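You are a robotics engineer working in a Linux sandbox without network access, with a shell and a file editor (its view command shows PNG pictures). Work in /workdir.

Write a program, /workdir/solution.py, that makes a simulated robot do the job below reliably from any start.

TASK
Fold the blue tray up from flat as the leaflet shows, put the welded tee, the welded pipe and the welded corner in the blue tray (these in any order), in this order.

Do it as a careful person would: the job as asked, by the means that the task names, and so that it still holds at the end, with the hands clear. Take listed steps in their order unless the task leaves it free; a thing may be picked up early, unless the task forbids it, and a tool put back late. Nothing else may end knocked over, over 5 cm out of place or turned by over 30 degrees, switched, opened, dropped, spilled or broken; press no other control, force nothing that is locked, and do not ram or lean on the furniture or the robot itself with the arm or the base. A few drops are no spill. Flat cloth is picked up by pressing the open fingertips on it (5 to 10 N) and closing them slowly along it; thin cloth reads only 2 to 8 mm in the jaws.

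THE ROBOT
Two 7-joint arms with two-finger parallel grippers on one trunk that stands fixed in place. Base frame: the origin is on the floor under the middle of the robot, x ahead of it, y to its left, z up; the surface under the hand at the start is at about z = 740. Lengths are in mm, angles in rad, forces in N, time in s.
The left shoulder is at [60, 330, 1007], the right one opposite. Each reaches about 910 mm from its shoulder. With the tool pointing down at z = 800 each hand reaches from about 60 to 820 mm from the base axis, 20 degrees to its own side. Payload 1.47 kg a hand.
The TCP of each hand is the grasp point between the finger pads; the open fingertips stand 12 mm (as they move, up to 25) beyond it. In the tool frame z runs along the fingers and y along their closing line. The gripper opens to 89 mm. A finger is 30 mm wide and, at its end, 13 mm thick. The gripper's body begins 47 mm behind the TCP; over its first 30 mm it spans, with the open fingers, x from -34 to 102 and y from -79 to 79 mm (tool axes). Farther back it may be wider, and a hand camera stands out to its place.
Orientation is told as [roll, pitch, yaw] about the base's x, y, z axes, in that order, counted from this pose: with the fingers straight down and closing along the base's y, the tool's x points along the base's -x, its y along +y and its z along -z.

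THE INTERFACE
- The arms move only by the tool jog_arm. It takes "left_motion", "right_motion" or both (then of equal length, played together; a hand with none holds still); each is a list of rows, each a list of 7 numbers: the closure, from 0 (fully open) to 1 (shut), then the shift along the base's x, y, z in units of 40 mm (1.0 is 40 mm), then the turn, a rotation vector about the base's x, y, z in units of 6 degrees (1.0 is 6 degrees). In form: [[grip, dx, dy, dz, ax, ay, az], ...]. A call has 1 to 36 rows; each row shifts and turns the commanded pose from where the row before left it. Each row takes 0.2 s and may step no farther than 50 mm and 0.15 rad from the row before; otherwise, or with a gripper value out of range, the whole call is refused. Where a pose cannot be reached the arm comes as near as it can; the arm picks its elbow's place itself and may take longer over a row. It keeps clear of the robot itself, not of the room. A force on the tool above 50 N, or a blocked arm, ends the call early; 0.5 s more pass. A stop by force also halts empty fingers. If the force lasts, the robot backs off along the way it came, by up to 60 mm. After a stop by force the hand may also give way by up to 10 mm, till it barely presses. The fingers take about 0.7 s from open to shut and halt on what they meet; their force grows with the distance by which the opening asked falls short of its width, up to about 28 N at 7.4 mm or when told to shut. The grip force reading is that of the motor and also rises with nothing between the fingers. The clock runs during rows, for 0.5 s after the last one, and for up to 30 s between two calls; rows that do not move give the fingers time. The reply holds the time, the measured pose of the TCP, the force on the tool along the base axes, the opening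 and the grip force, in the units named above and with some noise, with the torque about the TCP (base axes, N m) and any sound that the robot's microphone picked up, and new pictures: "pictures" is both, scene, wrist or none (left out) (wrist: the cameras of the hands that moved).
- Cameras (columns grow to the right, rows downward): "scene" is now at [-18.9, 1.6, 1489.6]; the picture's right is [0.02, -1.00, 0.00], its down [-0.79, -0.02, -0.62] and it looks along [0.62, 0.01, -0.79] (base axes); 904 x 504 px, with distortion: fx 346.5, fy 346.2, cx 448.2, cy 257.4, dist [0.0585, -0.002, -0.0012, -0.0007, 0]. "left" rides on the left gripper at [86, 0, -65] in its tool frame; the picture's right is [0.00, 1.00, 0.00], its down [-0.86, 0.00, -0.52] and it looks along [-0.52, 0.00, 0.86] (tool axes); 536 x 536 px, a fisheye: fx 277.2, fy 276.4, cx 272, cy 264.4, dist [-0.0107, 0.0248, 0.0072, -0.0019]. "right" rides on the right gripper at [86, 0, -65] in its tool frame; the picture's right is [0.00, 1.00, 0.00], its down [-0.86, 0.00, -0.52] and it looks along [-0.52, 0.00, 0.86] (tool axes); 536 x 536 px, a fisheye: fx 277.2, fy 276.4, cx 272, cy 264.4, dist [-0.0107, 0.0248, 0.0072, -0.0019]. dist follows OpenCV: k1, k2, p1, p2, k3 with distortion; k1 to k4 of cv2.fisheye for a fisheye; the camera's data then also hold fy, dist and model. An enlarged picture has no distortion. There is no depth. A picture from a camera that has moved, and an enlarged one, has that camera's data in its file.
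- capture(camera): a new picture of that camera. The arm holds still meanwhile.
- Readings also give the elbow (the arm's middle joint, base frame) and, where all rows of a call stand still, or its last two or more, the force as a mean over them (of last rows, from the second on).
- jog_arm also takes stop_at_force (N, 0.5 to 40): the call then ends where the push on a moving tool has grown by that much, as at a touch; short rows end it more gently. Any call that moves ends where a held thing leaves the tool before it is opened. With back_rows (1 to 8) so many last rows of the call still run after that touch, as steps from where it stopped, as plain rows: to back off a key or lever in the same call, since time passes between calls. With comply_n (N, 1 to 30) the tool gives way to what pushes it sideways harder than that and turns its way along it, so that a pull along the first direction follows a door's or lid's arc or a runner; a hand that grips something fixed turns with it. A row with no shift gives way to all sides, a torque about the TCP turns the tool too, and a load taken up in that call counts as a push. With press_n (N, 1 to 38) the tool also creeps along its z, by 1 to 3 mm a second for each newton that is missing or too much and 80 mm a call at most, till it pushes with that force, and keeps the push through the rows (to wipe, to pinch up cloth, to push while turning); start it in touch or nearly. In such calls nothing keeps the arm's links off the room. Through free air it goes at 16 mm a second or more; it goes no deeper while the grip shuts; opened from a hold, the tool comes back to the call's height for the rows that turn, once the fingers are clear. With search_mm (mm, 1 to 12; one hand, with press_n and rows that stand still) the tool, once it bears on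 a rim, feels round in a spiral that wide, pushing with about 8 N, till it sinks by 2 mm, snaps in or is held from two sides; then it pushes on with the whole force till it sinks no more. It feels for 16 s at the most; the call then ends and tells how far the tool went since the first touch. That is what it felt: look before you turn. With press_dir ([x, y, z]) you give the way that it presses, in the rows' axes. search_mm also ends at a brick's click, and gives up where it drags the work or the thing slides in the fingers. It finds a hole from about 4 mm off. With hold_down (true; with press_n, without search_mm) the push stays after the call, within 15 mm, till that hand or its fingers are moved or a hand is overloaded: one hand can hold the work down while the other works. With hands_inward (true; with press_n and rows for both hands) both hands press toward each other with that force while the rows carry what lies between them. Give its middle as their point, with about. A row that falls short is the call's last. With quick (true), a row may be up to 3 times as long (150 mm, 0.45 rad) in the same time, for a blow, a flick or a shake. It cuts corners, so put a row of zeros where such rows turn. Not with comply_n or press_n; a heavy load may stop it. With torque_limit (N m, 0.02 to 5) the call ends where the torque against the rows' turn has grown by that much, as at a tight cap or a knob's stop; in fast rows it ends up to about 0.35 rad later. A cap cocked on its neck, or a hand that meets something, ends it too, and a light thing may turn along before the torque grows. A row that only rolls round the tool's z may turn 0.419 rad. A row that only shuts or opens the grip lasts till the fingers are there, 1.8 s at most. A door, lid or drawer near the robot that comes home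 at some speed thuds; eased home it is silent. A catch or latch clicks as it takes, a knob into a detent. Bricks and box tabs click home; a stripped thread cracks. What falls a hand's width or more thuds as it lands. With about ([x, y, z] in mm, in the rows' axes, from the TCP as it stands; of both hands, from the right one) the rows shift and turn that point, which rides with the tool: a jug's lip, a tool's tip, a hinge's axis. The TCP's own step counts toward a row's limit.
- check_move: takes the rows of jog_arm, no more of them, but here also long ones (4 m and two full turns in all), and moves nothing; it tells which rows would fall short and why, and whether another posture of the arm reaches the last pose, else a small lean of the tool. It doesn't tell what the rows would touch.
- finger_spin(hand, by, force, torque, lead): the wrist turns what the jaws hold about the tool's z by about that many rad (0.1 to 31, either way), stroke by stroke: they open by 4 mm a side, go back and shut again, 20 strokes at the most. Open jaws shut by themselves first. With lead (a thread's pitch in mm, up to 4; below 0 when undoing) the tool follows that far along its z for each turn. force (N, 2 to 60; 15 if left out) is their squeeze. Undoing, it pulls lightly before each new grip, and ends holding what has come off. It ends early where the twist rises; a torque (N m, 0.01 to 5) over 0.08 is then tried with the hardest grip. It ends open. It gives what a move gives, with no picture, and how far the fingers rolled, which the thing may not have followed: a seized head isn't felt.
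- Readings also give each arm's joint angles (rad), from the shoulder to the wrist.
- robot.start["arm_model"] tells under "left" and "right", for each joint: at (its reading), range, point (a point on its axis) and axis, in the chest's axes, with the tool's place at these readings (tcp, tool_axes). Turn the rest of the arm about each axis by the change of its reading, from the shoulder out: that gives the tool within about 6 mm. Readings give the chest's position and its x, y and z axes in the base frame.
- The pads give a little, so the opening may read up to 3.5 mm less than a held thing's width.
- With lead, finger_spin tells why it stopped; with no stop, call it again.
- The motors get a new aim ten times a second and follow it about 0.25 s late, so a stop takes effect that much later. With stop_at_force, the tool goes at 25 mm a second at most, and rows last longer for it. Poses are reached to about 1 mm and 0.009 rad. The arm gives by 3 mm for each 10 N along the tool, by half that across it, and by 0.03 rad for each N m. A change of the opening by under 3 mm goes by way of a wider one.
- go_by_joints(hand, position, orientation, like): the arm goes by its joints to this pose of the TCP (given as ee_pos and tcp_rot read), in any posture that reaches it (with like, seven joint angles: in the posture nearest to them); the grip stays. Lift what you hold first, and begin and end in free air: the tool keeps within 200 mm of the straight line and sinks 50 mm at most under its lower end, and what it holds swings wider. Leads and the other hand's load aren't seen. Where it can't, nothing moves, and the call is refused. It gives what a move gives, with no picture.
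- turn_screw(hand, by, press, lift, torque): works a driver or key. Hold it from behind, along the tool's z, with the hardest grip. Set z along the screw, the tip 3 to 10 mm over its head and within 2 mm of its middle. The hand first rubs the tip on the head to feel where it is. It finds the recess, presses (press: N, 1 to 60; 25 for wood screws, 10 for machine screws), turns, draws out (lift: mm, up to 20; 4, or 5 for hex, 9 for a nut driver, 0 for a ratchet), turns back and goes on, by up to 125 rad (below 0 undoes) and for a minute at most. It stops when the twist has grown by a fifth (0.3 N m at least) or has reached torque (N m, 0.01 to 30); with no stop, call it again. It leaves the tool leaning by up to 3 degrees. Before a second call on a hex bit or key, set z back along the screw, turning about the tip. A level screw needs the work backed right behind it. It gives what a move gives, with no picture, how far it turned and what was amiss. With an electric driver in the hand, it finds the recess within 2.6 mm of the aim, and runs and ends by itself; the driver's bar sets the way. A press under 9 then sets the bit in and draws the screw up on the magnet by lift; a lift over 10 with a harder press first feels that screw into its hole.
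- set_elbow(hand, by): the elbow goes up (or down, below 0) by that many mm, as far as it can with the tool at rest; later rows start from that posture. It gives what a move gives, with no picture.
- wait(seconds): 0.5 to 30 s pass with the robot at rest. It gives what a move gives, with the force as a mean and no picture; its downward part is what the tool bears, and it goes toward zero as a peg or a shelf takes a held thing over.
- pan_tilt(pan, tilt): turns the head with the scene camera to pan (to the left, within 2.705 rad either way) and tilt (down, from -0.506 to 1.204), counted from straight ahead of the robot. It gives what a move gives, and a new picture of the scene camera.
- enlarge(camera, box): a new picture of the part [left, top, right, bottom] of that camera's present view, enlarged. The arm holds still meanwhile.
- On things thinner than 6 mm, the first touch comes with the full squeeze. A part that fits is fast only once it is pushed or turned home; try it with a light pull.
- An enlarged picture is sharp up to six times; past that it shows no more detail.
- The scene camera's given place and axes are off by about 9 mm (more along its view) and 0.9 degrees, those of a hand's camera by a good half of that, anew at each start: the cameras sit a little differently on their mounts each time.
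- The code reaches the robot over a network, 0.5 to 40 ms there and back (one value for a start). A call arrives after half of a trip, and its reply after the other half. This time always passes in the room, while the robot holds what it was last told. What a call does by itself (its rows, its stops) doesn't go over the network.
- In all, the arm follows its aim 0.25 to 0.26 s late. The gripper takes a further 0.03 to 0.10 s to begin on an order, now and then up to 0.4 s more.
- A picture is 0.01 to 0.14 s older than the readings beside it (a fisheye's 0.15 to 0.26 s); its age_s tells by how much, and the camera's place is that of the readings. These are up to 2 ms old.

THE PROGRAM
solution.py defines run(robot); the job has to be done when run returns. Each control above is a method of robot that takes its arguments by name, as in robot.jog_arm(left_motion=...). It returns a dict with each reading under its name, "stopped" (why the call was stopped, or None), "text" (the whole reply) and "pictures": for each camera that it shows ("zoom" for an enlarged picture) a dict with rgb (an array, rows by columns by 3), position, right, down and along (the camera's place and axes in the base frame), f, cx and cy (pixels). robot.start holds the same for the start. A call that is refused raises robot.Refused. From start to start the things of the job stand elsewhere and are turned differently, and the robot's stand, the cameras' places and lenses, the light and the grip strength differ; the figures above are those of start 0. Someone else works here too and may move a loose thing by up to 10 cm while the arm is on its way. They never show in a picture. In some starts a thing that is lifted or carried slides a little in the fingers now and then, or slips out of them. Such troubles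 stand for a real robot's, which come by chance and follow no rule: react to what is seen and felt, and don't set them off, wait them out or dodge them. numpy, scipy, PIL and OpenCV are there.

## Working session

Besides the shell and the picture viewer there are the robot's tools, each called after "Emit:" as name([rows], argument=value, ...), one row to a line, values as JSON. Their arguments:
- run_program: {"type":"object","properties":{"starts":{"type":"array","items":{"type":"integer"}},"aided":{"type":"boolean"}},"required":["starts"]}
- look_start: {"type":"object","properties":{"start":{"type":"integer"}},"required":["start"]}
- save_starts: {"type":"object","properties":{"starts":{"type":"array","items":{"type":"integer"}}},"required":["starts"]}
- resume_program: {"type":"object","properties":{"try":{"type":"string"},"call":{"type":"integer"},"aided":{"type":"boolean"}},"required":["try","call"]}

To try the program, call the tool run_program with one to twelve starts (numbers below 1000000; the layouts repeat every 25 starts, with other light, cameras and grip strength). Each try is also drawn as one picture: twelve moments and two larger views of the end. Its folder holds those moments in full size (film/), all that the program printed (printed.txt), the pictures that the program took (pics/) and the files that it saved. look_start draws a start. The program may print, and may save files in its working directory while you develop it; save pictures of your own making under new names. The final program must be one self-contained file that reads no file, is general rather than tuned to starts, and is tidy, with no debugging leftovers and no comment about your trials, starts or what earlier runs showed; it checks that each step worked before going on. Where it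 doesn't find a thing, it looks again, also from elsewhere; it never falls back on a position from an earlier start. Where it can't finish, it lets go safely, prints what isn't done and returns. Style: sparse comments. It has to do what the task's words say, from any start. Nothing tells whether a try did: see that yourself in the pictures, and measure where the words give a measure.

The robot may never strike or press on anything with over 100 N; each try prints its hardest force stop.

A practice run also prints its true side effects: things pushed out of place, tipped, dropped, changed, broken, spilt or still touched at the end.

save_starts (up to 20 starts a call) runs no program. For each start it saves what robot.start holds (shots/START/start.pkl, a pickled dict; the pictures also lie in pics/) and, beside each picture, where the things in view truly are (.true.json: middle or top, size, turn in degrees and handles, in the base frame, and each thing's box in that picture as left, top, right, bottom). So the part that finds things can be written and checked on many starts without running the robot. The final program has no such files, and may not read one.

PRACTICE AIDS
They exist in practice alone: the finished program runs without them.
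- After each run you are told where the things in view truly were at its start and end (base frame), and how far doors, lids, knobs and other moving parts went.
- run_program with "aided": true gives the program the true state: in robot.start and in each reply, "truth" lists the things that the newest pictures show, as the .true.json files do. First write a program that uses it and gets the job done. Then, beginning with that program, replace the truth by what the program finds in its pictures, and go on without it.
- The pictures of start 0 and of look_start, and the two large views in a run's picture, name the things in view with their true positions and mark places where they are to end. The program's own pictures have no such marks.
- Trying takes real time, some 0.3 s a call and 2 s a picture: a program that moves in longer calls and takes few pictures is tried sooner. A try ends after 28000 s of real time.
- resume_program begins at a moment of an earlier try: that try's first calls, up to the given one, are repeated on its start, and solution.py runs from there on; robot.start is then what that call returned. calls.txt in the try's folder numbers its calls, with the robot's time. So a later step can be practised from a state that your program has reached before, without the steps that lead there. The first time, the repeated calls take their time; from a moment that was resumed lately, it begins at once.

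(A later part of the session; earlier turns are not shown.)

Emit:
run_program(starts=[0,4,8,9], aided=true)

```text
start 0: the program ran to its end; ended at 589 s after 138 calls; force stops 0; side effects: none; picture: runs/078_start0/film.png
truly, at the start (base frame, mm): blue tray middle [618.0, -36.0, 743.0], turned 74.0 degrees; welded tee middle [564.0, 298.0, 758.0], turned 31.0 degrees; blue tray inside top [614.0, -35.0, 744.0], turned 74.0 degrees; welded pipe middle [548.0, -401.0, 760.0], turned -156.0 degrees; welded corner middle [609.0, -439.0, 758.0], turned -97.0 degrees; blue tray right back ear middle [562.0, 120.0, 742.0], turned to 0.4 degrees (shut 90.0, open 0.0); blue tray back wall middle [524.0, -9.0, 742.0], turned to 0.0 degrees (shut 90.0, open 0.0); blue tray right outer wall middle [656.0, 99.0, 742.0], turned to 0.2 degrees (shut 90.0, open 0.0); blue tray right wall top middle [666.0, 133.0, 742.0], turned to 0.0 degrees (shut 90.0, open 0.0); blue tray left back ear middle [488.0, -139.0, 743.0], turned to -0.0 degrees (shut 90.0, open 0.0); blue tray right inner wall middle [675.0, 166.0, 742.0], turned to 0.0 degrees (shut 90.0, open 0.0); blue tray left inner wall middle [561.0, -237.0, 744.0], turned to -0.0 degrees (shut 90.0, open 0.0); blue tray left outer wall middle [580.0, -171.0, 744.0], turned to -0.3 degrees (shut 90.0, open 0.0); blue tray right front ear middle [748.0, 68.0, 743.0], turned to 1.5 degrees (shut 90.0, open 0.0); blue tray left wall top middle [571.0, -204.0, 744.0], turned to -0.0 degrees (shut 90.0, open 0.0); blue tray front wall middle [713.0, -62.0, 743.0], turned to 0.3 degrees (shut 90.0, open 0.0)
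truly, at the end (base frame, mm): blue tray middle [605.0, -44.0, 745.0], turned 68.0 degrees; welded tee middle [564.0, 298.0, 758.0], turned 31.0 degrees; blue tray inside top [601.0, -42.0, 746.0], turned 68.0 degrees; welded pipe middle [548.0, -401.0, 760.0], turned -156.0 degrees; welded corner middle [609.0, -439.0, 758.0], turned -97.0 degrees; blue tray left inner wall middle [525.0, -237.0, 750.0], turned to -0.1 degrees (shut 90.0, open 0.0); blue tray left wall top middle [538.0, -205.0, 749.0], turned to -0.1 degrees (shut 90.0, open 0.0); blue tray left outer wall middle [551.0, -173.0, 748.0], turned to 0.2 degrees (shut 90.0, open 0.0); long apron middle [604.0, -751.0, 767.0], turned 0.0 degrees; blue tray left front ear middle [643.0, -205.0, 748.0], turned to -0.1 degrees (shut 90.0, open 0.0); blue tray left back ear middle [464.0, -132.0, 746.0], turned to -1.6 degrees (shut 90.0, open 0.0); long apron middle [604.0, -797.0, 767.0], turned 0.0 degrees; blue tray right back ear middle [566.0, 118.0, 742.0], turned to 1.0 degrees (shut 90.0, open 0.0)
truly, parts that move: blue tray right back ear turns from 90 (shut) to 0 (open) degrees: 0.4 at the start, 0.2 to 1 on the way, 1 at the end; blue tray back wall turns from 90 (shut) to 0 (open) degrees: 0 at the start, 0 to 0.7 on the way, 0.6 at the end; blue tray right outer wall turns from 90 (shut) to 0 (open) degrees: 0.2 at the start, 0.1 to 1 on the way, 1 at the end; blue tray right wall top turns from 90 (shut) to 0 (open) degrees: 0 at the start, 0 to 0 on the way, 0 at the end; blue tray left back ear turns from 90 (shut) to 0 (open) degrees: -0 at the start, -1.6 to 0.1 on the way, -1.6 at the end; blue tray right inner wall turns from 90 (shut) to 0 (open) degrees: 0 at the start, 0 to 0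 on the way, -0 at the end; blue tray left inner wall turns from 90 (shut) to 0 (open) degrees: -0 at the start, -0.1 to -0 on the way, -0.1 at the end; blue tray left outer wall turns from 90 (shut) to 0 (open) degrees: -0.3 at the start, -0.3 to 0.3 on the way, 0.2 at the end
137 end t=589 l [439.5 460.1 260.1] [1 0 0] r [ 439.8 -459.8  260.1] [0 0 0] | T 605 -44 -22 L 763 -122 2 | w1:6 e11:17

start 4: the program ran to its end; ended at 86 s after 48 calls; force stops 0; side effects: none; picture: runs/078_start4/film.png
truly, at the start (base frame, mm): blue tray middle [575.0, 10.0, 743.0], turned 139.0 degrees; welded tee middle [548.0, 291.0, 758.0], turned 26.0 degrees; blue tray inside top [573.0, 7.0, 745.0], turned 139.0 degrees; welded pipe middle [502.0, -254.0, 760.0], turned 11.0 degrees; welded corner middle [681.0, -272.0, 758.0], turned -160.0 degrees; blue tray right inner wall middle [417.0, 147.0, 743.0], turned to 0.2 degrees (shut 90.0, open 0.0); blue tray right wall top middle [443.0, 125.0, 743.0], turned to 0.0 degrees (shut 90.0, open 0.0); blue tray right outer wall middle [470.0, 102.0, 743.0], turned to -0.1 degrees (shut 90.0, open 0.0); blue tray right front ear middle [537.0, 172.0, 745.0], turned to -0.1 degrees (shut 90.0, open 0.0); blue tray right back ear middle [410.0, 26.0, 742.0], turned to 0.0 degrees (shut 90.0, open 0.0); blue tray back wall middle [511.0, -64.0, 742.0], turned to 1.4 degrees (shut 90.0, open 0.0); blue tray front wall middle [640.0, 84.0, 745.0], turned to -0.2 degrees (shut 90.0, open 0.0); blue tray left back ear middle [614.0, -151.0, 742.0], turned to 0.5 degrees (shut 90.0, open 0.0); blue tray left outer wall middle [681.0, -82.0, 744.0], turned to 1.1 degrees (shut 90.0, open 0.0); blue tray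 left wall top middle [707.0, -105.0, 744.0], turned to 0.2 degrees (shut 90.0, open 0.0); blue tray left inner wall middle [733.0, -127.0, 745.0], turned to 0.1 degrees (shut 90.0, open 0.0)
truly, at the end (base frame, mm): blue tray middle [564.0, -20.0, 743.0], turned 150.0 degrees; welded tee middle [548.0, 291.0, 758.0], turned 26.0 degrees; blue tray inside top [562.0, -24.0, 744.0], turned 150.0 degrees; welded pipe middle [502.0, -254.0, 760.0], turned 11.0 degrees; welded corner middle [681.0, -272.0, 758.0], turned -160.0 degrees; long apron middle [554.0, -701.0, 767.0], turned 0.0 degrees; long apron middle [554.0, -747.0, 767.0], turned 0.0 degrees; blue tray right front ear middle [495.0, 131.0, 745.0], turned to -0.1 degrees (shut 90.0, open 0.0); long rib middle [554.0, -793.0, 767.0], turned 0.0 degrees; blue tray left back ear middle [633.0, -171.0, 742.0], turned to 0.6 degrees (shut 90.0, open 0.0); blue tray back wall middle [515.0, -106.0, 742.0], turned to 1.4 degrees (shut 90.0, open 0.0)
truly, parts that move: blue tray right inner wall turns from 90 (shut) to 0 (open) degrees: 0.2 at the start, -0 to 0.2 on the way, 0 at the end; blue tray right wall top turns from 90 (shut) to 0 (open) degrees: 0 at the start, -0.2 to 0 on the way, -0.1 at the end; blue tray right outer wall turns from 90 (shut) to 0 (open) degrees: -0.1 at the start, -0.2 to 0.9 on the way, -0.1 at the end; blue tray right front ear turns from 90 (shut) to 0 (open) degrees: -0.1 at the start, -0.2 to -0.1 on the way, -0.1 at the end; blue tray right back ear turns from 90 (shut) to 0 (open) degrees: 0 at the start, 0 to 0.4 on the way, 0.1 at the end; blue tray back wall turns from 90 (shut) to 0 (open) degrees: 1.4 at the start, 1 to 1.5 on the way, 1.4 at the end; blue tray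 front wall turns from 90 (shut) to 0 (open) degrees: -0.2 at the start, -0.5 to -0.1 on the way, -0.2 at the end; blue tray left back ear turns from 90 (shut) to 0 (open) degrees: 0.5 at the start, 0.4 to 0.9 on the way, 0.6 at the end
47 end t=86 l [439.9 460.  260.2] [-1  0  0] r [ 440.6 -460.   259.7] [0 0 0] | T 564 -20 60 L 770 -29 13 | i-1:17

start 8: the program ran to its end; ended at 27 s after 11 calls; force stops 0; side effects: tray back is still touched; picture: runs/078_start8/film.png
truly, at the start (base frame, mm): blue tray middle [591.0, 93.0, 747.0], turned 152.0 degrees; welded tee middle [625.0, 297.0, 758.0], turned -92.0 degrees; blue tray inside top [589.0, 89.0, 748.0], turned 152.0 degrees; welded pipe middle [433.0, -477.0, 760.0], turned 106.0 degrees; welded corner middle [765.0, -255.0, 758.0], turned 69.0 degrees; blue tray right wall top middle [436.0, 174.0, 753.0], turned to -0.1 degrees (shut 90.0, open 0.0); blue tray right inner wall middle [406.0, 190.0, 754.0], turned to -0.0 degrees (shut 90.0, open 0.0); blue tray right outer wall middle [467.0, 157.0, 752.0], turned to -0.5 degrees (shut 90.0, open 0.0); blue tray right back ear middle [426.0, 69.0, 751.0], turned to 0.1 degrees (shut 90.0, open 0.0); blue tray right front ear middle [516.0, 241.0, 752.0], turned to -0.2 degrees (shut 90.0, open 0.0); blue tray back wall middle [545.0, 6.0, 746.0], turned to 0.5 degrees (shut 90.0, open 0.0); blue tray front wall middle [636.0, 180.0, 747.0], turned to -1.7 degrees (shut 90.0, open 0.0); blue tray left back ear middle [665.0, -56.0, 742.0], turned to 2.0 degrees (shut 90.0, open 0.0)
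truly, at the end (base frame, mm): blue tray middle [567.0, 91.0, 742.0], turned 151.0 degrees; welded tee middle [625.0, 297.0, 758.0], turned -92.0 degrees; blue tray inside top [565.0, 87.0, 744.0], turned 151.0 degrees; welded pipe middle [433.0, -477.0, 760.0], turned 106.0 degrees; welded corner middle [765.0, -255.0, 758.0], turned 69.0 degrees; blue tray back wall middle [520.0, 5.0, 741.0], turned to 0.6 degrees (shut 90.0, open 0.0); blue tray right back ear middle [402.0, 71.0, 742.0], turned to 0.2 degrees (shut 90.0, open 0.0); blue tray right outer wall middle [444.0, 158.0, 742.0], turned to 0.3 degrees (shut 90.0, open 0.0); blue tray right wall top middle [413.0, 175.0, 743.0], turned to -0.2 degrees (shut 90.0, open 0.0); blue tray left back ear middle [639.0, -58.0, 742.0], turned to 0.6 degrees (shut 90.0, open 0.0); blue tray right inner wall middle [383.0, 191.0, 743.0], turned to -0.0 degrees (shut 90.0, open 0.0); blue tray front wall middle [614.0, 177.0, 742.0], turned to -1.6 degrees (shut 90.0, open 0.0); blue tray left outer wall middle [689.0, 24.0, 743.0], turned to 1.0 degrees (shut 90.0, open 0.0); blue tray right front ear middle [495.0, 241.0, 742.0], turned to -0.2 degrees (shut 90.0, open 0.0); blue tray left wall top middle [720.0, 7.0, 743.0], turned to -0.2 degrees (shut 90.0, open 0.0); blue tray left front ear middle [731.0, 111.0, 743.0], turned to 0.6 degrees (shut 90.0, open 0.0)
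truly, parts that move: blue tray right wall top turns from 90 (shut) to 0 (open) degrees: -0.1 at the start, -0.2 to -0.1 on the way, -0.2 at the end; blue tray right inner wall turns from 90 (shut) to 0 (open) degrees: -0 at the start, -0 to -0 on the way, -0 at the end; blue tray right outer wall turns from 90 (shut) to 0 (open) degrees: -0.5 at the start, -0.7 to 0.3 on the way, 0.3 at the end; blue tray right back ear turns from 90 (shut) to 0 (open) degrees: 0.1 at the start, 0.1 to 0.2 on the way, 0.2 at the end; blue tray right front ear turns from 90 (shut) to 0 (open) degrees: -0.2 at the start, -0.2 to -0.2 on the way, -0.2 at the end; blue tray back wall turns from 90 (shut) to 0 (open) degrees: 0.5 at the start, 0.5 to 0.7 on the way, 0.6 at the end; blue tray front wall turns from 90 (shut) to 0 (open) degrees: -1.7 at the start, -1.8 to -1.3 on the way, -1.6 at the end; blue tray left back ear turns from 90 (shut) to 0 (open) degrees: 2 at the start, 0.6 to 2.2 on the way, 0.6 at the end

start 9: the program ran to its end; ended at 97 s after 53 calls; force stops 1, the hardest at 50 N; side effects: none; picture: runs/078_start9/film.png
truly, at the start (base frame, mm): blue tray middle [564.0, 167.0, 742.0], turned -134.0 degrees; welded tee middle [512.0, 396.0, 758.0], turned -21.0 degrees; blue tray inside top [566.0, 165.0, 744.0], turned -134.0 degrees; welded pipe middle [649.0, -130.0, 760.0], turned -80.0 degrees; welded corner middle [604.0, -58.0, 758.0], turned -148.0 degrees; blue tray left front ear middle [588.0, 332.0, 742.0], turned to -0.0 degrees (shut 90.0, open 0.0); blue tray right inner wall middle [418.0, 17.0, 742.0], turned to -0.0 degrees (shut 90.0, open 0.0); blue tray front wall middle [493.0, 236.0, 742.0], turned to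 0.8 degrees (shut 90.0, open 0.0); blue tray right back ear middle [539.0, 3.0, 745.0], turned to -0.0 degrees (shut 90.0, open 0.0); blue tray right wall top middle [442.0, 42.0, 742.0], turned to -0.0 degrees (shut 90.0, open 0.0); blue tray right outer wall middle [466.0, 67.0, 742.0], turned to 0.1 degrees (shut 90.0, open 0.0); blue tray left outer wall middle [661.0, 268.0, 744.0], turned to 2.7 degrees (shut 90.0, open 0.0); blue tray left wall top middle [685.0, 293.0, 745.0], turned to -0.6 degrees (shut 90.0, open 0.0); blue tray left inner wall middle [709.0, 318.0, 746.0], turned to -1.3 degrees (shut 90.0, open 0.0); blue tray right front ear middle [400.0, 138.0, 742.0], turned to 0.4 degrees (shut 90.0, open 0.0); blue tray back wall middle [634.0, 99.0, 745.0], turned to 2.2 degrees (shut 90.0, open 0.0)
truly, at the end (base frame, mm): blue tray middle [563.0, 167.0, 742.0], turned -132.0 degrees; welded tee middle [512.0, 396.0, 758.0], turned -21.0 degrees; blue tray inside top [566.0, 164.0, 744.0], turned -132.0 degrees; welded pipe middle [649.0, -130.0, 760.0], turned -80.0 degrees; welded corner middle [604.0, -58.0, 758.0], turned -148.0 degrees; blue tray left front ear middle [581.0, 332.0, 742.0], turned to 0.2 degrees (shut 90.0, open 0.0); blue tray front wall middle [490.0, 232.0, 742.0], turned to 0.7 degrees (shut 90.0, open 0.0); blue tray left outer wall middle [656.0, 272.0, 744.0], turned to 2.5 degrees (shut 90.0, open 0.0); blue tray left wall top middle [680.0, 298.0, 745.0], turned to 0.3 degrees (shut 90.0, open 0.0); blue tray left inner wall middle [702.0, 323.0, 746.0], turned to -1.9 degrees (shut 90.0, open 0.0); long apron middle [604.0, -751.0, 767.0], turned 0.0 degrees; blue tray right front ear middle [402.0, 131.0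, 742.0], turned to 0.8 degrees (shut 90.0, open 0.0); long apron middle [604.0, -797.0, 767.0], turned 0.0 degrees
truly, parts that move: blue tray left front ear turns from 90 (shut) to 0 (open) degrees: -0 at the start, -0 to 0.2 on the way, 0.2 at the end; blue tray right inner wall turns from 90 (shut) to 0 (open) degrees: -0 at the start, -0 to -0 on the way, -0 at the end; blue tray front wall turns from 90 (shut) to 0 (open) degrees: 0.8 at the start, 0.7 to 0.8 on the way, 0.7 at the end; blue tray right back ear turns from 90 (shut) to 0 (open) degrees: -0 at the start, -0 to 0.6 on the way, 0.5 at the end; blue tray right wall top turns from 90 (shut) to 0 (open) degrees: -0 at the start, -0 to 0.7 on the way, 0.7 at the end; blue tray right outer wall turns from 90 (shut) to 0 (open) degrees: 0.1 at the start, 0 to 0.9 on the way, 0 at the end; blue tray left outer wall turns from 90 (shut) to 0 (open) degrees: 2.7 at the start, 1.7 to 2.9 on the way, 2.5 at the end; blue tray left wall top turns from 90 (shut) to 0 (open) degrees: -0.6 at the start, -0.8 to 0.8 on the way, 0.3 at the end
52 end t=97 l [440.1 459.6 259.9] [ 0 -1  0] r [ 439.9 -459.7  260.3] [ 0 -2  0] | T 563 167 -42 L 743 104 5 | e11:24 s1:1 i1:41
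```

```bash
cd /workdir; ls; ls src dev; wc -l src/*.py; cat src/x_run.py; cat src/d_free.py
```

```text
__pycache__
dev
pics
runs
shots
solution.py
src
start0
dev:
arms.py
clear.py
e1.py
e10.py
e11.py
e12.py
e13.py
e14.py
e15.py
e16.py
e17.py
e18.py
e19.py
e2.py
e20.py
e21.py
e3.py
e4.py
e5.py
e6.py
e7.py
e8.py
e9.py
ends.py
kin.py
lib0.py
mk.sh
mont.py
pair.py
sol_063.py
sol_074.py
sol_first_full.py
sol_fold_ok.py
steps.py
top.py

src:
a_base.py
b_tray.py
c_eyes.py
c_see.py
d_fold.py
d_free.py
dev.sh
e_parts.py
f_job.py
mk.sh
ortho.py
rec.py
resume.py
sub.py
t1.py
t2.py
t3.py
t_load.py
x_click.py
x_close.py
x_fold.py
x_jam.py
x_job.py
x_run.py
x_survey.py
y_truth.py
z_dbg.py
  241 src/a_base.py
  165 src/b_tray.py
   84 src/c_eyes.py
  267 src/c_see.py
  321 src/d_fold.py
   61 src/d_free.py
   83 src/e_parts.py
  188 src/f_job.py
   14 src/ortho.py
   15 src/rec.py
    3 src/resume.py
    2 src/sub.py
   18 src/t1.py
   11 src/t2.py
   11 src/t3.py
   13 src/t_load.py
   18 src/x_click.py
    7 src/x_close.py
   50 src/x_fold.py
   44 src/x_jam.py
   78 src/x_job.py
   12 src/x_run.py
   34 src/x_survey.py
   15 src/y_truth.py
   47 src/z_dbg.py
 1802 total
ROUND, PRESS, PULL = 26, 30, 25
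def WATCH_TUG(arms, cycle):
    rel(arms, cycle)
def MAIN(robot):
    job = Job(robot); arms = job.arms
    arms.rest(*HANDS); job.eyes.turn_head(0, 0.9)
    tray = job.eyes.search(Tray(0, 0, 0))
    view = job.eyes.wide(); table = Table(view); tray = fit_tray(climb(tray, [view], (8, 4, 2)), [view]); l = table.leaflet
    print(show(tray), l.centre, l.yaw, 'deep', under(tray, l, 50)[:, 0].max()); rel(arms)
    job.attempt(tug, arms, tray, l, table)
    arms.rest(*HANDS); rel(arms, 'end'); arms.call('wait', seconds=10); rel(arms, 'end')
    topview(job, 'top1.png')


def under(tray, leaflet, margin):
    """The blank's rim points that lie behind the leaflet's foot, or nearly so, in the leaflet's axes."""
    points = leaflet.local(tray.points())
    return points[(points[:, 0] > -margin) & (np.abs(points[:, 1]) < leaflet.HALF + margin)]


def hold_force(arms, hand, force, seconds):
    """Corrects a hand's aim toward a force on it, and waits."""
    change = arms.give(hand, arms.force(hand) - force)
    try:
        arms.move(hand, (arms.aim[hand][0] + change * min(0.8, 12 / norm(change)), None, None), step=4)
    except Trouble:
        pass
    if arms.call('wait', seconds=seconds)['stopped']:
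        arms.aim.update({h: arms.pose(h) for h in HANDS if norm(arms.force(h)) < 5})


def tug(arms, tray, leaflet, table):
    """One hand presses on the blank and draws it out from under the leaflet, the other holds the leaflet back."""
    spot = leaflet.at(0, np.clip(under(tray, leaflet, 8)[:, 1].mean(), -155, 155), 0)
    fence, back = nearer_hand(spot), leaflet.rot[:, 0]
    hand, arm = OTHER[fence], (spot - shoulder(fence)) / norm(spot - shoulder(fence))

    def merit(point):
        way = (point - spot) / norm(point - spot)
        room = np.argmin([tray.covers(point + way * d) and table.margin(point + way * d) > 15 for d in range(-20, 400, 5)]) * 5
        apart = min(np.cross(arm, point - spot)[2] * SIDE[hand], 160) + min(norm(point - spot), 240)
        return min(room, 90) + apart - 200 * abs(way @ leaflet.rot[:, 1])

    pin = max((tray.at(x, y, 0) for x in range(-100, 101, 10) for y in range(-140, 141, 10)), key=merit)
    way = (pin - spot) / norm(pin - spot)
    lean = leaflet.rot @ ry(-30) @ DOWN

    def at_foot(depth, z=16):
        return spot + back * (depth + 8) + UP * z - lean @ vec(-15, 0, finger_length(0)), lean, 0

    rot = rx(-25 * SIDE[hand]) @ rz(wrist_yaw(hand, pin, heading(way))) @ DOWN
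    press_down(arms, hand, tip_at(pin + UP * (CARD + 2), rot, 1), 26)
    arms.move(fence, at_foot(-45, 150), at_foot(-45, 22))
    arms.settle(fence)
    depth = 30 - arms.feel(fence, at_foot(30)[0], 4)
    pushing = at_foot(depth + 4)[0] - arms.give(fence, -back * 20 + UP * 4)
    free_since = None
    for cycle in range(ROUND):
        arms.move(fence, (pushing, lean, 0), step=3)
        hold_force(arms, hand, UP * PRESS - way * PULL, 2 if cycle < 3 or free_since is not None else 20)
        gone = (arms.pose(hand)[0] - pin) @ way
        WATCH_TUG(arms, cycle)
        if arms.force(fence) @ back < -3:
            free_since = None
        elif free_since is None:
            free_since = gone
        elif gone > free_since + 15:
            break
    arms.move(fence, at_foot(depth - 30, 22), step=3)
    arms.move(fence, at_foot(depth - 30, 150))
    for _ in range(2):
        hold_force(arms, hand, UP * 5, 0.5)
    lift_off(arms, hand)
```

```bash
cd /workdir; for s in 0 4 8 9; do echo "=== $s"; ls runs/078_start$s; cat runs/078_start$s/log.txt | cut -c1-220 | head -60; done
```

```text
=== 0
calls.txt
film
film.png
log.txt
pics
printed.txt
rec.pkl
solution.py
top1.png
trace.txt
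617.5 -43.1 -16.2 W -2 -2 E+ -3 -2 E- 0 0 F+ -2 2 1 F- -2 1 2 [ 750.4 -103.9  740. ] -1.0 deep 23.25621215358817
9  t=13 l [439.7 460.4 260.2] [0 1 0] r [ 439.7 -460.3  260.3] [-1  0  0] | T 618 -36 -16
>> 9 tug
19 0 t=39 l [750.8  21.1  23.3] [-5 -2  2] r [ 538.7 -103.5   30.4] [ 6  3 12] | T 625 -34 -17 L 760 -98 -1 | w1:18 e11:23
23 1 t=44 l [750.6  20.8  23.2] [-6 -2  2] r [ 536.1 -104.    29.8] [13  5 23] | T 625 -34 -18 L 760 -99 -1 | w1:19 e11:25
27 2 t=48 l [750.2  20.4  23.4] [-6 -3  4] r [ 534.3 -104.5   29.6] [19  7 31] | T 624 -34 -18 L 759 -99 -1 | w1:19 e11:25
31 3 t=70 l [748.9  18.8  23. ] [-8 -3  3] r [ 530.2 -105.5   29.5] [15  8 35] | T 622 -36 -18 L 758 -102 -1 | w1:18 e11:24
35 4 t=92 l [748.4  17.9  23. ] [-9 -5  3] r [ 527.4 -106.3   29.5] [15  8 37] | T 620 -37 -19 L 758 -105 0 | w1:19 e11:26
39 5 t=114 l [747.9  17.4  23.2] [-9 -4  2] r [ 524.8 -106.6   29.4] [15  6 38] | T 619 -37 -19 L 758 -106 0 | w1:18 e11:25
43 6 t=136 l [747.9  17.3  23.3] [-10  -5   3] r [ 522.6 -107.7   29.6] [14  6 37] | T 618 -37 -19 L 759 -107 0 | w1:16 e11:23
47 7 t=158 l [747.5  16.7  23.5] [-10  -5   4] r [ 520.1 -107.8   29.5] [15  6 36] | T 617 -38 -19 L 759 -108 0 | w1:15 e11:22
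51 8 t=180 l [747.2  16.2  23.6] [-10  -5   4] r [ 517.8 -108.1   29.7] [16  7 36] | T 615 -38 -20 L 759 -110 1 | w1:16 e11:25
55 9 t=202 l [746.7  15.7  23.5] [-12  -4   4] r [ 515.3 -108.6   29.8] [16  8 36] | T 614 -39 -20 L 759 -111 1 | w1:15 e11:24
59 10 t=224 l [746.5  15.4  23.7] [-12  -5   4] r [ 513.5 -109.2   29.7] [15  8 35] | T 613 -39 -20 L 759 -112 1 | w1:14 e11:23
63 11 t=246 l [746.4  15.2  23.8] [-12  -6   4] r [ 510.1 -109.8   29.6] [17  7 35] | T 612 -40 -20 L 759 -113 1 | w1:13 e11:22
67 12 t=268 l [746.6  15.1  23.9] [-11  -5   3] r [ 509.  -110.1   29.6] [16  8 34] | T 612 -40 -21 L 759 -113 1 | w1:14 e11:23
71 13 t=290 l [746.6  14.9  24.1] [-11  -6   4] r [ 507.5 -110.2   29.5] [16  7 34] | T 611 -41 -21 L 760 -114 1 | w1:12 e11:21
75 14 t=312 l [746.4  14.6  24.2] [-12  -6   4] r [ 506.1 -110.7   29.8] [17  9 34] | T 610 -41 -21 L 759 -117 2 | w1:14 e11:24
79 15 t=334 l [746.3  14.6  24.6] [-12  -6   4] r [ 504.6 -111.1   29.6] [18  9 35] | T 609 -41 -21 L 760 -118 2 | w1:12 e11:22
83 16 t=356 l [746.6  14.9  24.8] [-11  -6   4] r [ 501.9 -112.3   29.2] [14  6 35] | T 609 -42 -21 L 760 -118 2 | w1:12 e11:22
87 17 t=378 l [746.9  15.1  24.7] [-11  -5   4] r [ 500.2 -112.9   29.4] [17  7 37] | T 609 -42 -21 L 760 -118 2 | w1:12 e11:22
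91 18 t=400 l [746.9  15.1  24.8] [-11  -6   4] r [ 499.  -113.4   29.2] [17  8 33] | T 608 -42 -21 L 761 -118 2 | w1:10 e11:20
95 19 t=422 l [747.1  15.2  24.8] [-11  -5   4] r [ 497.1 -114.1   28.8] [17  7 34] | T 608 -42 -22 L 761 -119 2 | w1:11 e11:22
99 20 t=444 l [747.3  15.4  24.9] [-11  -6   6] r [ 496.2 -114.6   28.8] [18  8 34] | T 607 -42 -22 L 761 -119 2 | w1:10 e11:21
103 21 t=466 l [747.4  15.5  24.9] [-10  -6   5] r [ 495.1 -115.2   28.9] [18  8 35] | T 607 -42 -22 L 762 -119 2 | w1:9 e11:20
107 22 t=488 l [747.1  15.3  24.9] [-11  -6   5] r [ 493.4 -116.    29.2] [19  9 34] | T 606 -43 -22 L 762 -119 2 | w1:8 e11:19
111 23 t=510 l [746.9  15.1  25. ] [-12  -5   5] r [ 492.3 -116.4   29.1] [18  8 34] | T 605 -43 -22 L 762 -120 2 | w1:7 e11:18
115 24 t=532 l [746.7  14.9  25. ] [-11  -6   5] r [ 490.7 -117.3   29.4] [18  9 32] | T 604 -44 -22 L 762 -120 2 | w1:6 e11:17
119 25 t=554 l [746.6  14.8  25.1] [-12  -6   6] r [ 489.5 -117.5   29.2] [20  8 35] | T 604 -44 -22 L 762 -122 3 | w1:9 e11:20
   STOP 120 stopped in row 4 (left hand): the held thing left the tool; the commanded pose is now the measured one
135 end t=578 l [439.5 460.1 260.1] [0 0 0] r [ 439.7 -459.8  260.1] [0 0 0] | T 605 -44 -22 L 763 -122 2 | w1:6 e11:17
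137 end t=589 l [439.5 460.1 260.1] [1 0 0] r [ 439.8 -459.8  260.1] [0 0 0] | T 605 -44 -22 L 763 -122 2 | w1:6 e11:17
=== 4
calls.txt
film
film.png
log.txt
pics
printed.txt
rec.pkl
solution.py
top1.png
trace.txt
560.1 -13.2 51.9 W -3 2 E+ 2 1 E- -2 -5 F+ -1 -0 3 F- -3 3 0 [752.4 -28.1 740. ] 8.0 deep 18.590492886066347
8  t=11 l [439.9 459.8 260.1] [0 0 0] r [ 440.  -460.1  259.9] [-1  1 -1] | T 574 -1 52
>> 8 tug
18 0 t=39 l [451.9  -7.2  30.9] [ 2  3 16] r [747.7 -86.3  23.4] [-2  0  5] | T 578 -3 54 L 777 -21 10 | e1-1:3 i-1:16
22 1 t=43 l [447.3  -6.9  30.7] [ 6 -2 24] r [747.1 -86.6  23.4] [1 0 3] | T 575 -2 54 L 774 -22 10 | e1-1:3 i-1:16
26 2 t=48 l [440.9  -6.6  30.4] [10 -3 32] r [747.7 -86.   23.5] [0 0 1] | T 571 -2 54 L 771 -22 10 | e1-1:2 i-1:15
30 3 t=52 l [435.2  -6.6  30.3] [11  0 38] r [747.6 -86.1  23.5] [1 0 2] | T 568 -1 54 L 768 -23 11 | e1-1:3 i-1:14
45 end t=75 l [439.9 460.1 260.2] [0 0 0] r [ 440.6 -460.1  259.8] [-1  1  0] | T 565 -12 58 L 770 -29 13 | e1-1:1 i-1:15
47 end t=86 l [439.9 460.  260.2] [-1  0  0] r [ 440.6 -460.   259.7] [0 0 0] | T 564 -20 60 L 770 -29 13 | i-1:17
=== 8
calls.txt
film
film.png
log.txt
pics
printed.txt
rec.pkl
solution.py
trace.txt
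567.8 89.5 60.2 W -1 2 E+ 3 4 E- 0 -7 F+ 3 1 -2 F- 3 -1 -7 [722.5  -0.2 740. ] 1.5 deep 81.15830637383003
8  t=12 l [440.4 460.1 260.1] [ 0  0 -1] r [ 440.  -459.9  259.7] [0 0 0] | T 574 92 62
>> 8 tug
   !! hand gap 0 at 11
  File "solution.py", line 191, in move
    return self.both({hand: way}, **how)
           ~~~~~~~~~^^^^^^^^^^^^^^^^^^^^
  File "solution.py", line 1454, in _both2
    if worst<3: raise RuntimeError('hands would meet')
                ^^^^^^^^^^^^^^^^^^^^^^^^^^^^^^^^^^^^^^
RuntimeError: hands would meet

=== 9
calls.txt
film
film.png
log.txt
pics
printed.txt
rec.pkl
solution.py
top1.png
trace.txt
562.4 148.4 -45.4 W 0 4 E+ -5 -6 E- 3 -1 F+ 1 -1 -2 F- 0 -1 2 [748.   79.3 740. ] 5.0 deep 41.47839942885534
9  t=16 l [440.  460.1 260.1] [0 0 0] r [ 439.6 -460.   260. ] [0 1 0] | T 564 167 -44
>> 9 tug
19 0 t=44 l [715.3 228.6  23.9] [1 0 4] r [452.7 115.7  30.8] [ 2 -2 15] | T 563 168 -44
23 1 t=48 l [715.1 228.4  23.8] [-1  1  6] r [449.3 114.3  30.6] [ 4 -2 25] | T 563 168 -44
27 2 t=53 l [714.8 228.2  23.8] [-2  0  5] r [446.7 113.4  30.2] [ 9 -1 34] | T 562 168 -44
31 3 t=57 l [715.1 228.1  24.1] [ 1 -1  4] r [440.8 112.   30. ] [10 -3 42] | T 561 167 -44
   STOP 34 stopped (right hand): the force on the tool passed its limit at 50 N (the readings are from after the stop); the commanded pose is now the measured one
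  > 34 stopped (right hand): the force on the tool passed its limit at 50 N (the readings are from after the stop); the commanded pose is now the measured one
35 4 t=62 l [714.6 227.9  24.4] [1 0 6] r [433.8 109.7  31.3] [-3 -1  5] | T 560 167 -44
50 end t=87 l [440.1 459.6 259.9] [0 0 1] r [ 439.9 -459.7  260.3] [ 0 -1  0] | T 562 168 -42 L 743 104 5 | e11:23 i1:40
52 end t=97 l [440.1 459.6 259.9] [ 0 -1  0] r [ 439.9 -459.7  260.3] [ 0 -2  0] | T 563 167 -42 L 743 104 5 | e11:24 s1:1 i1:41
```

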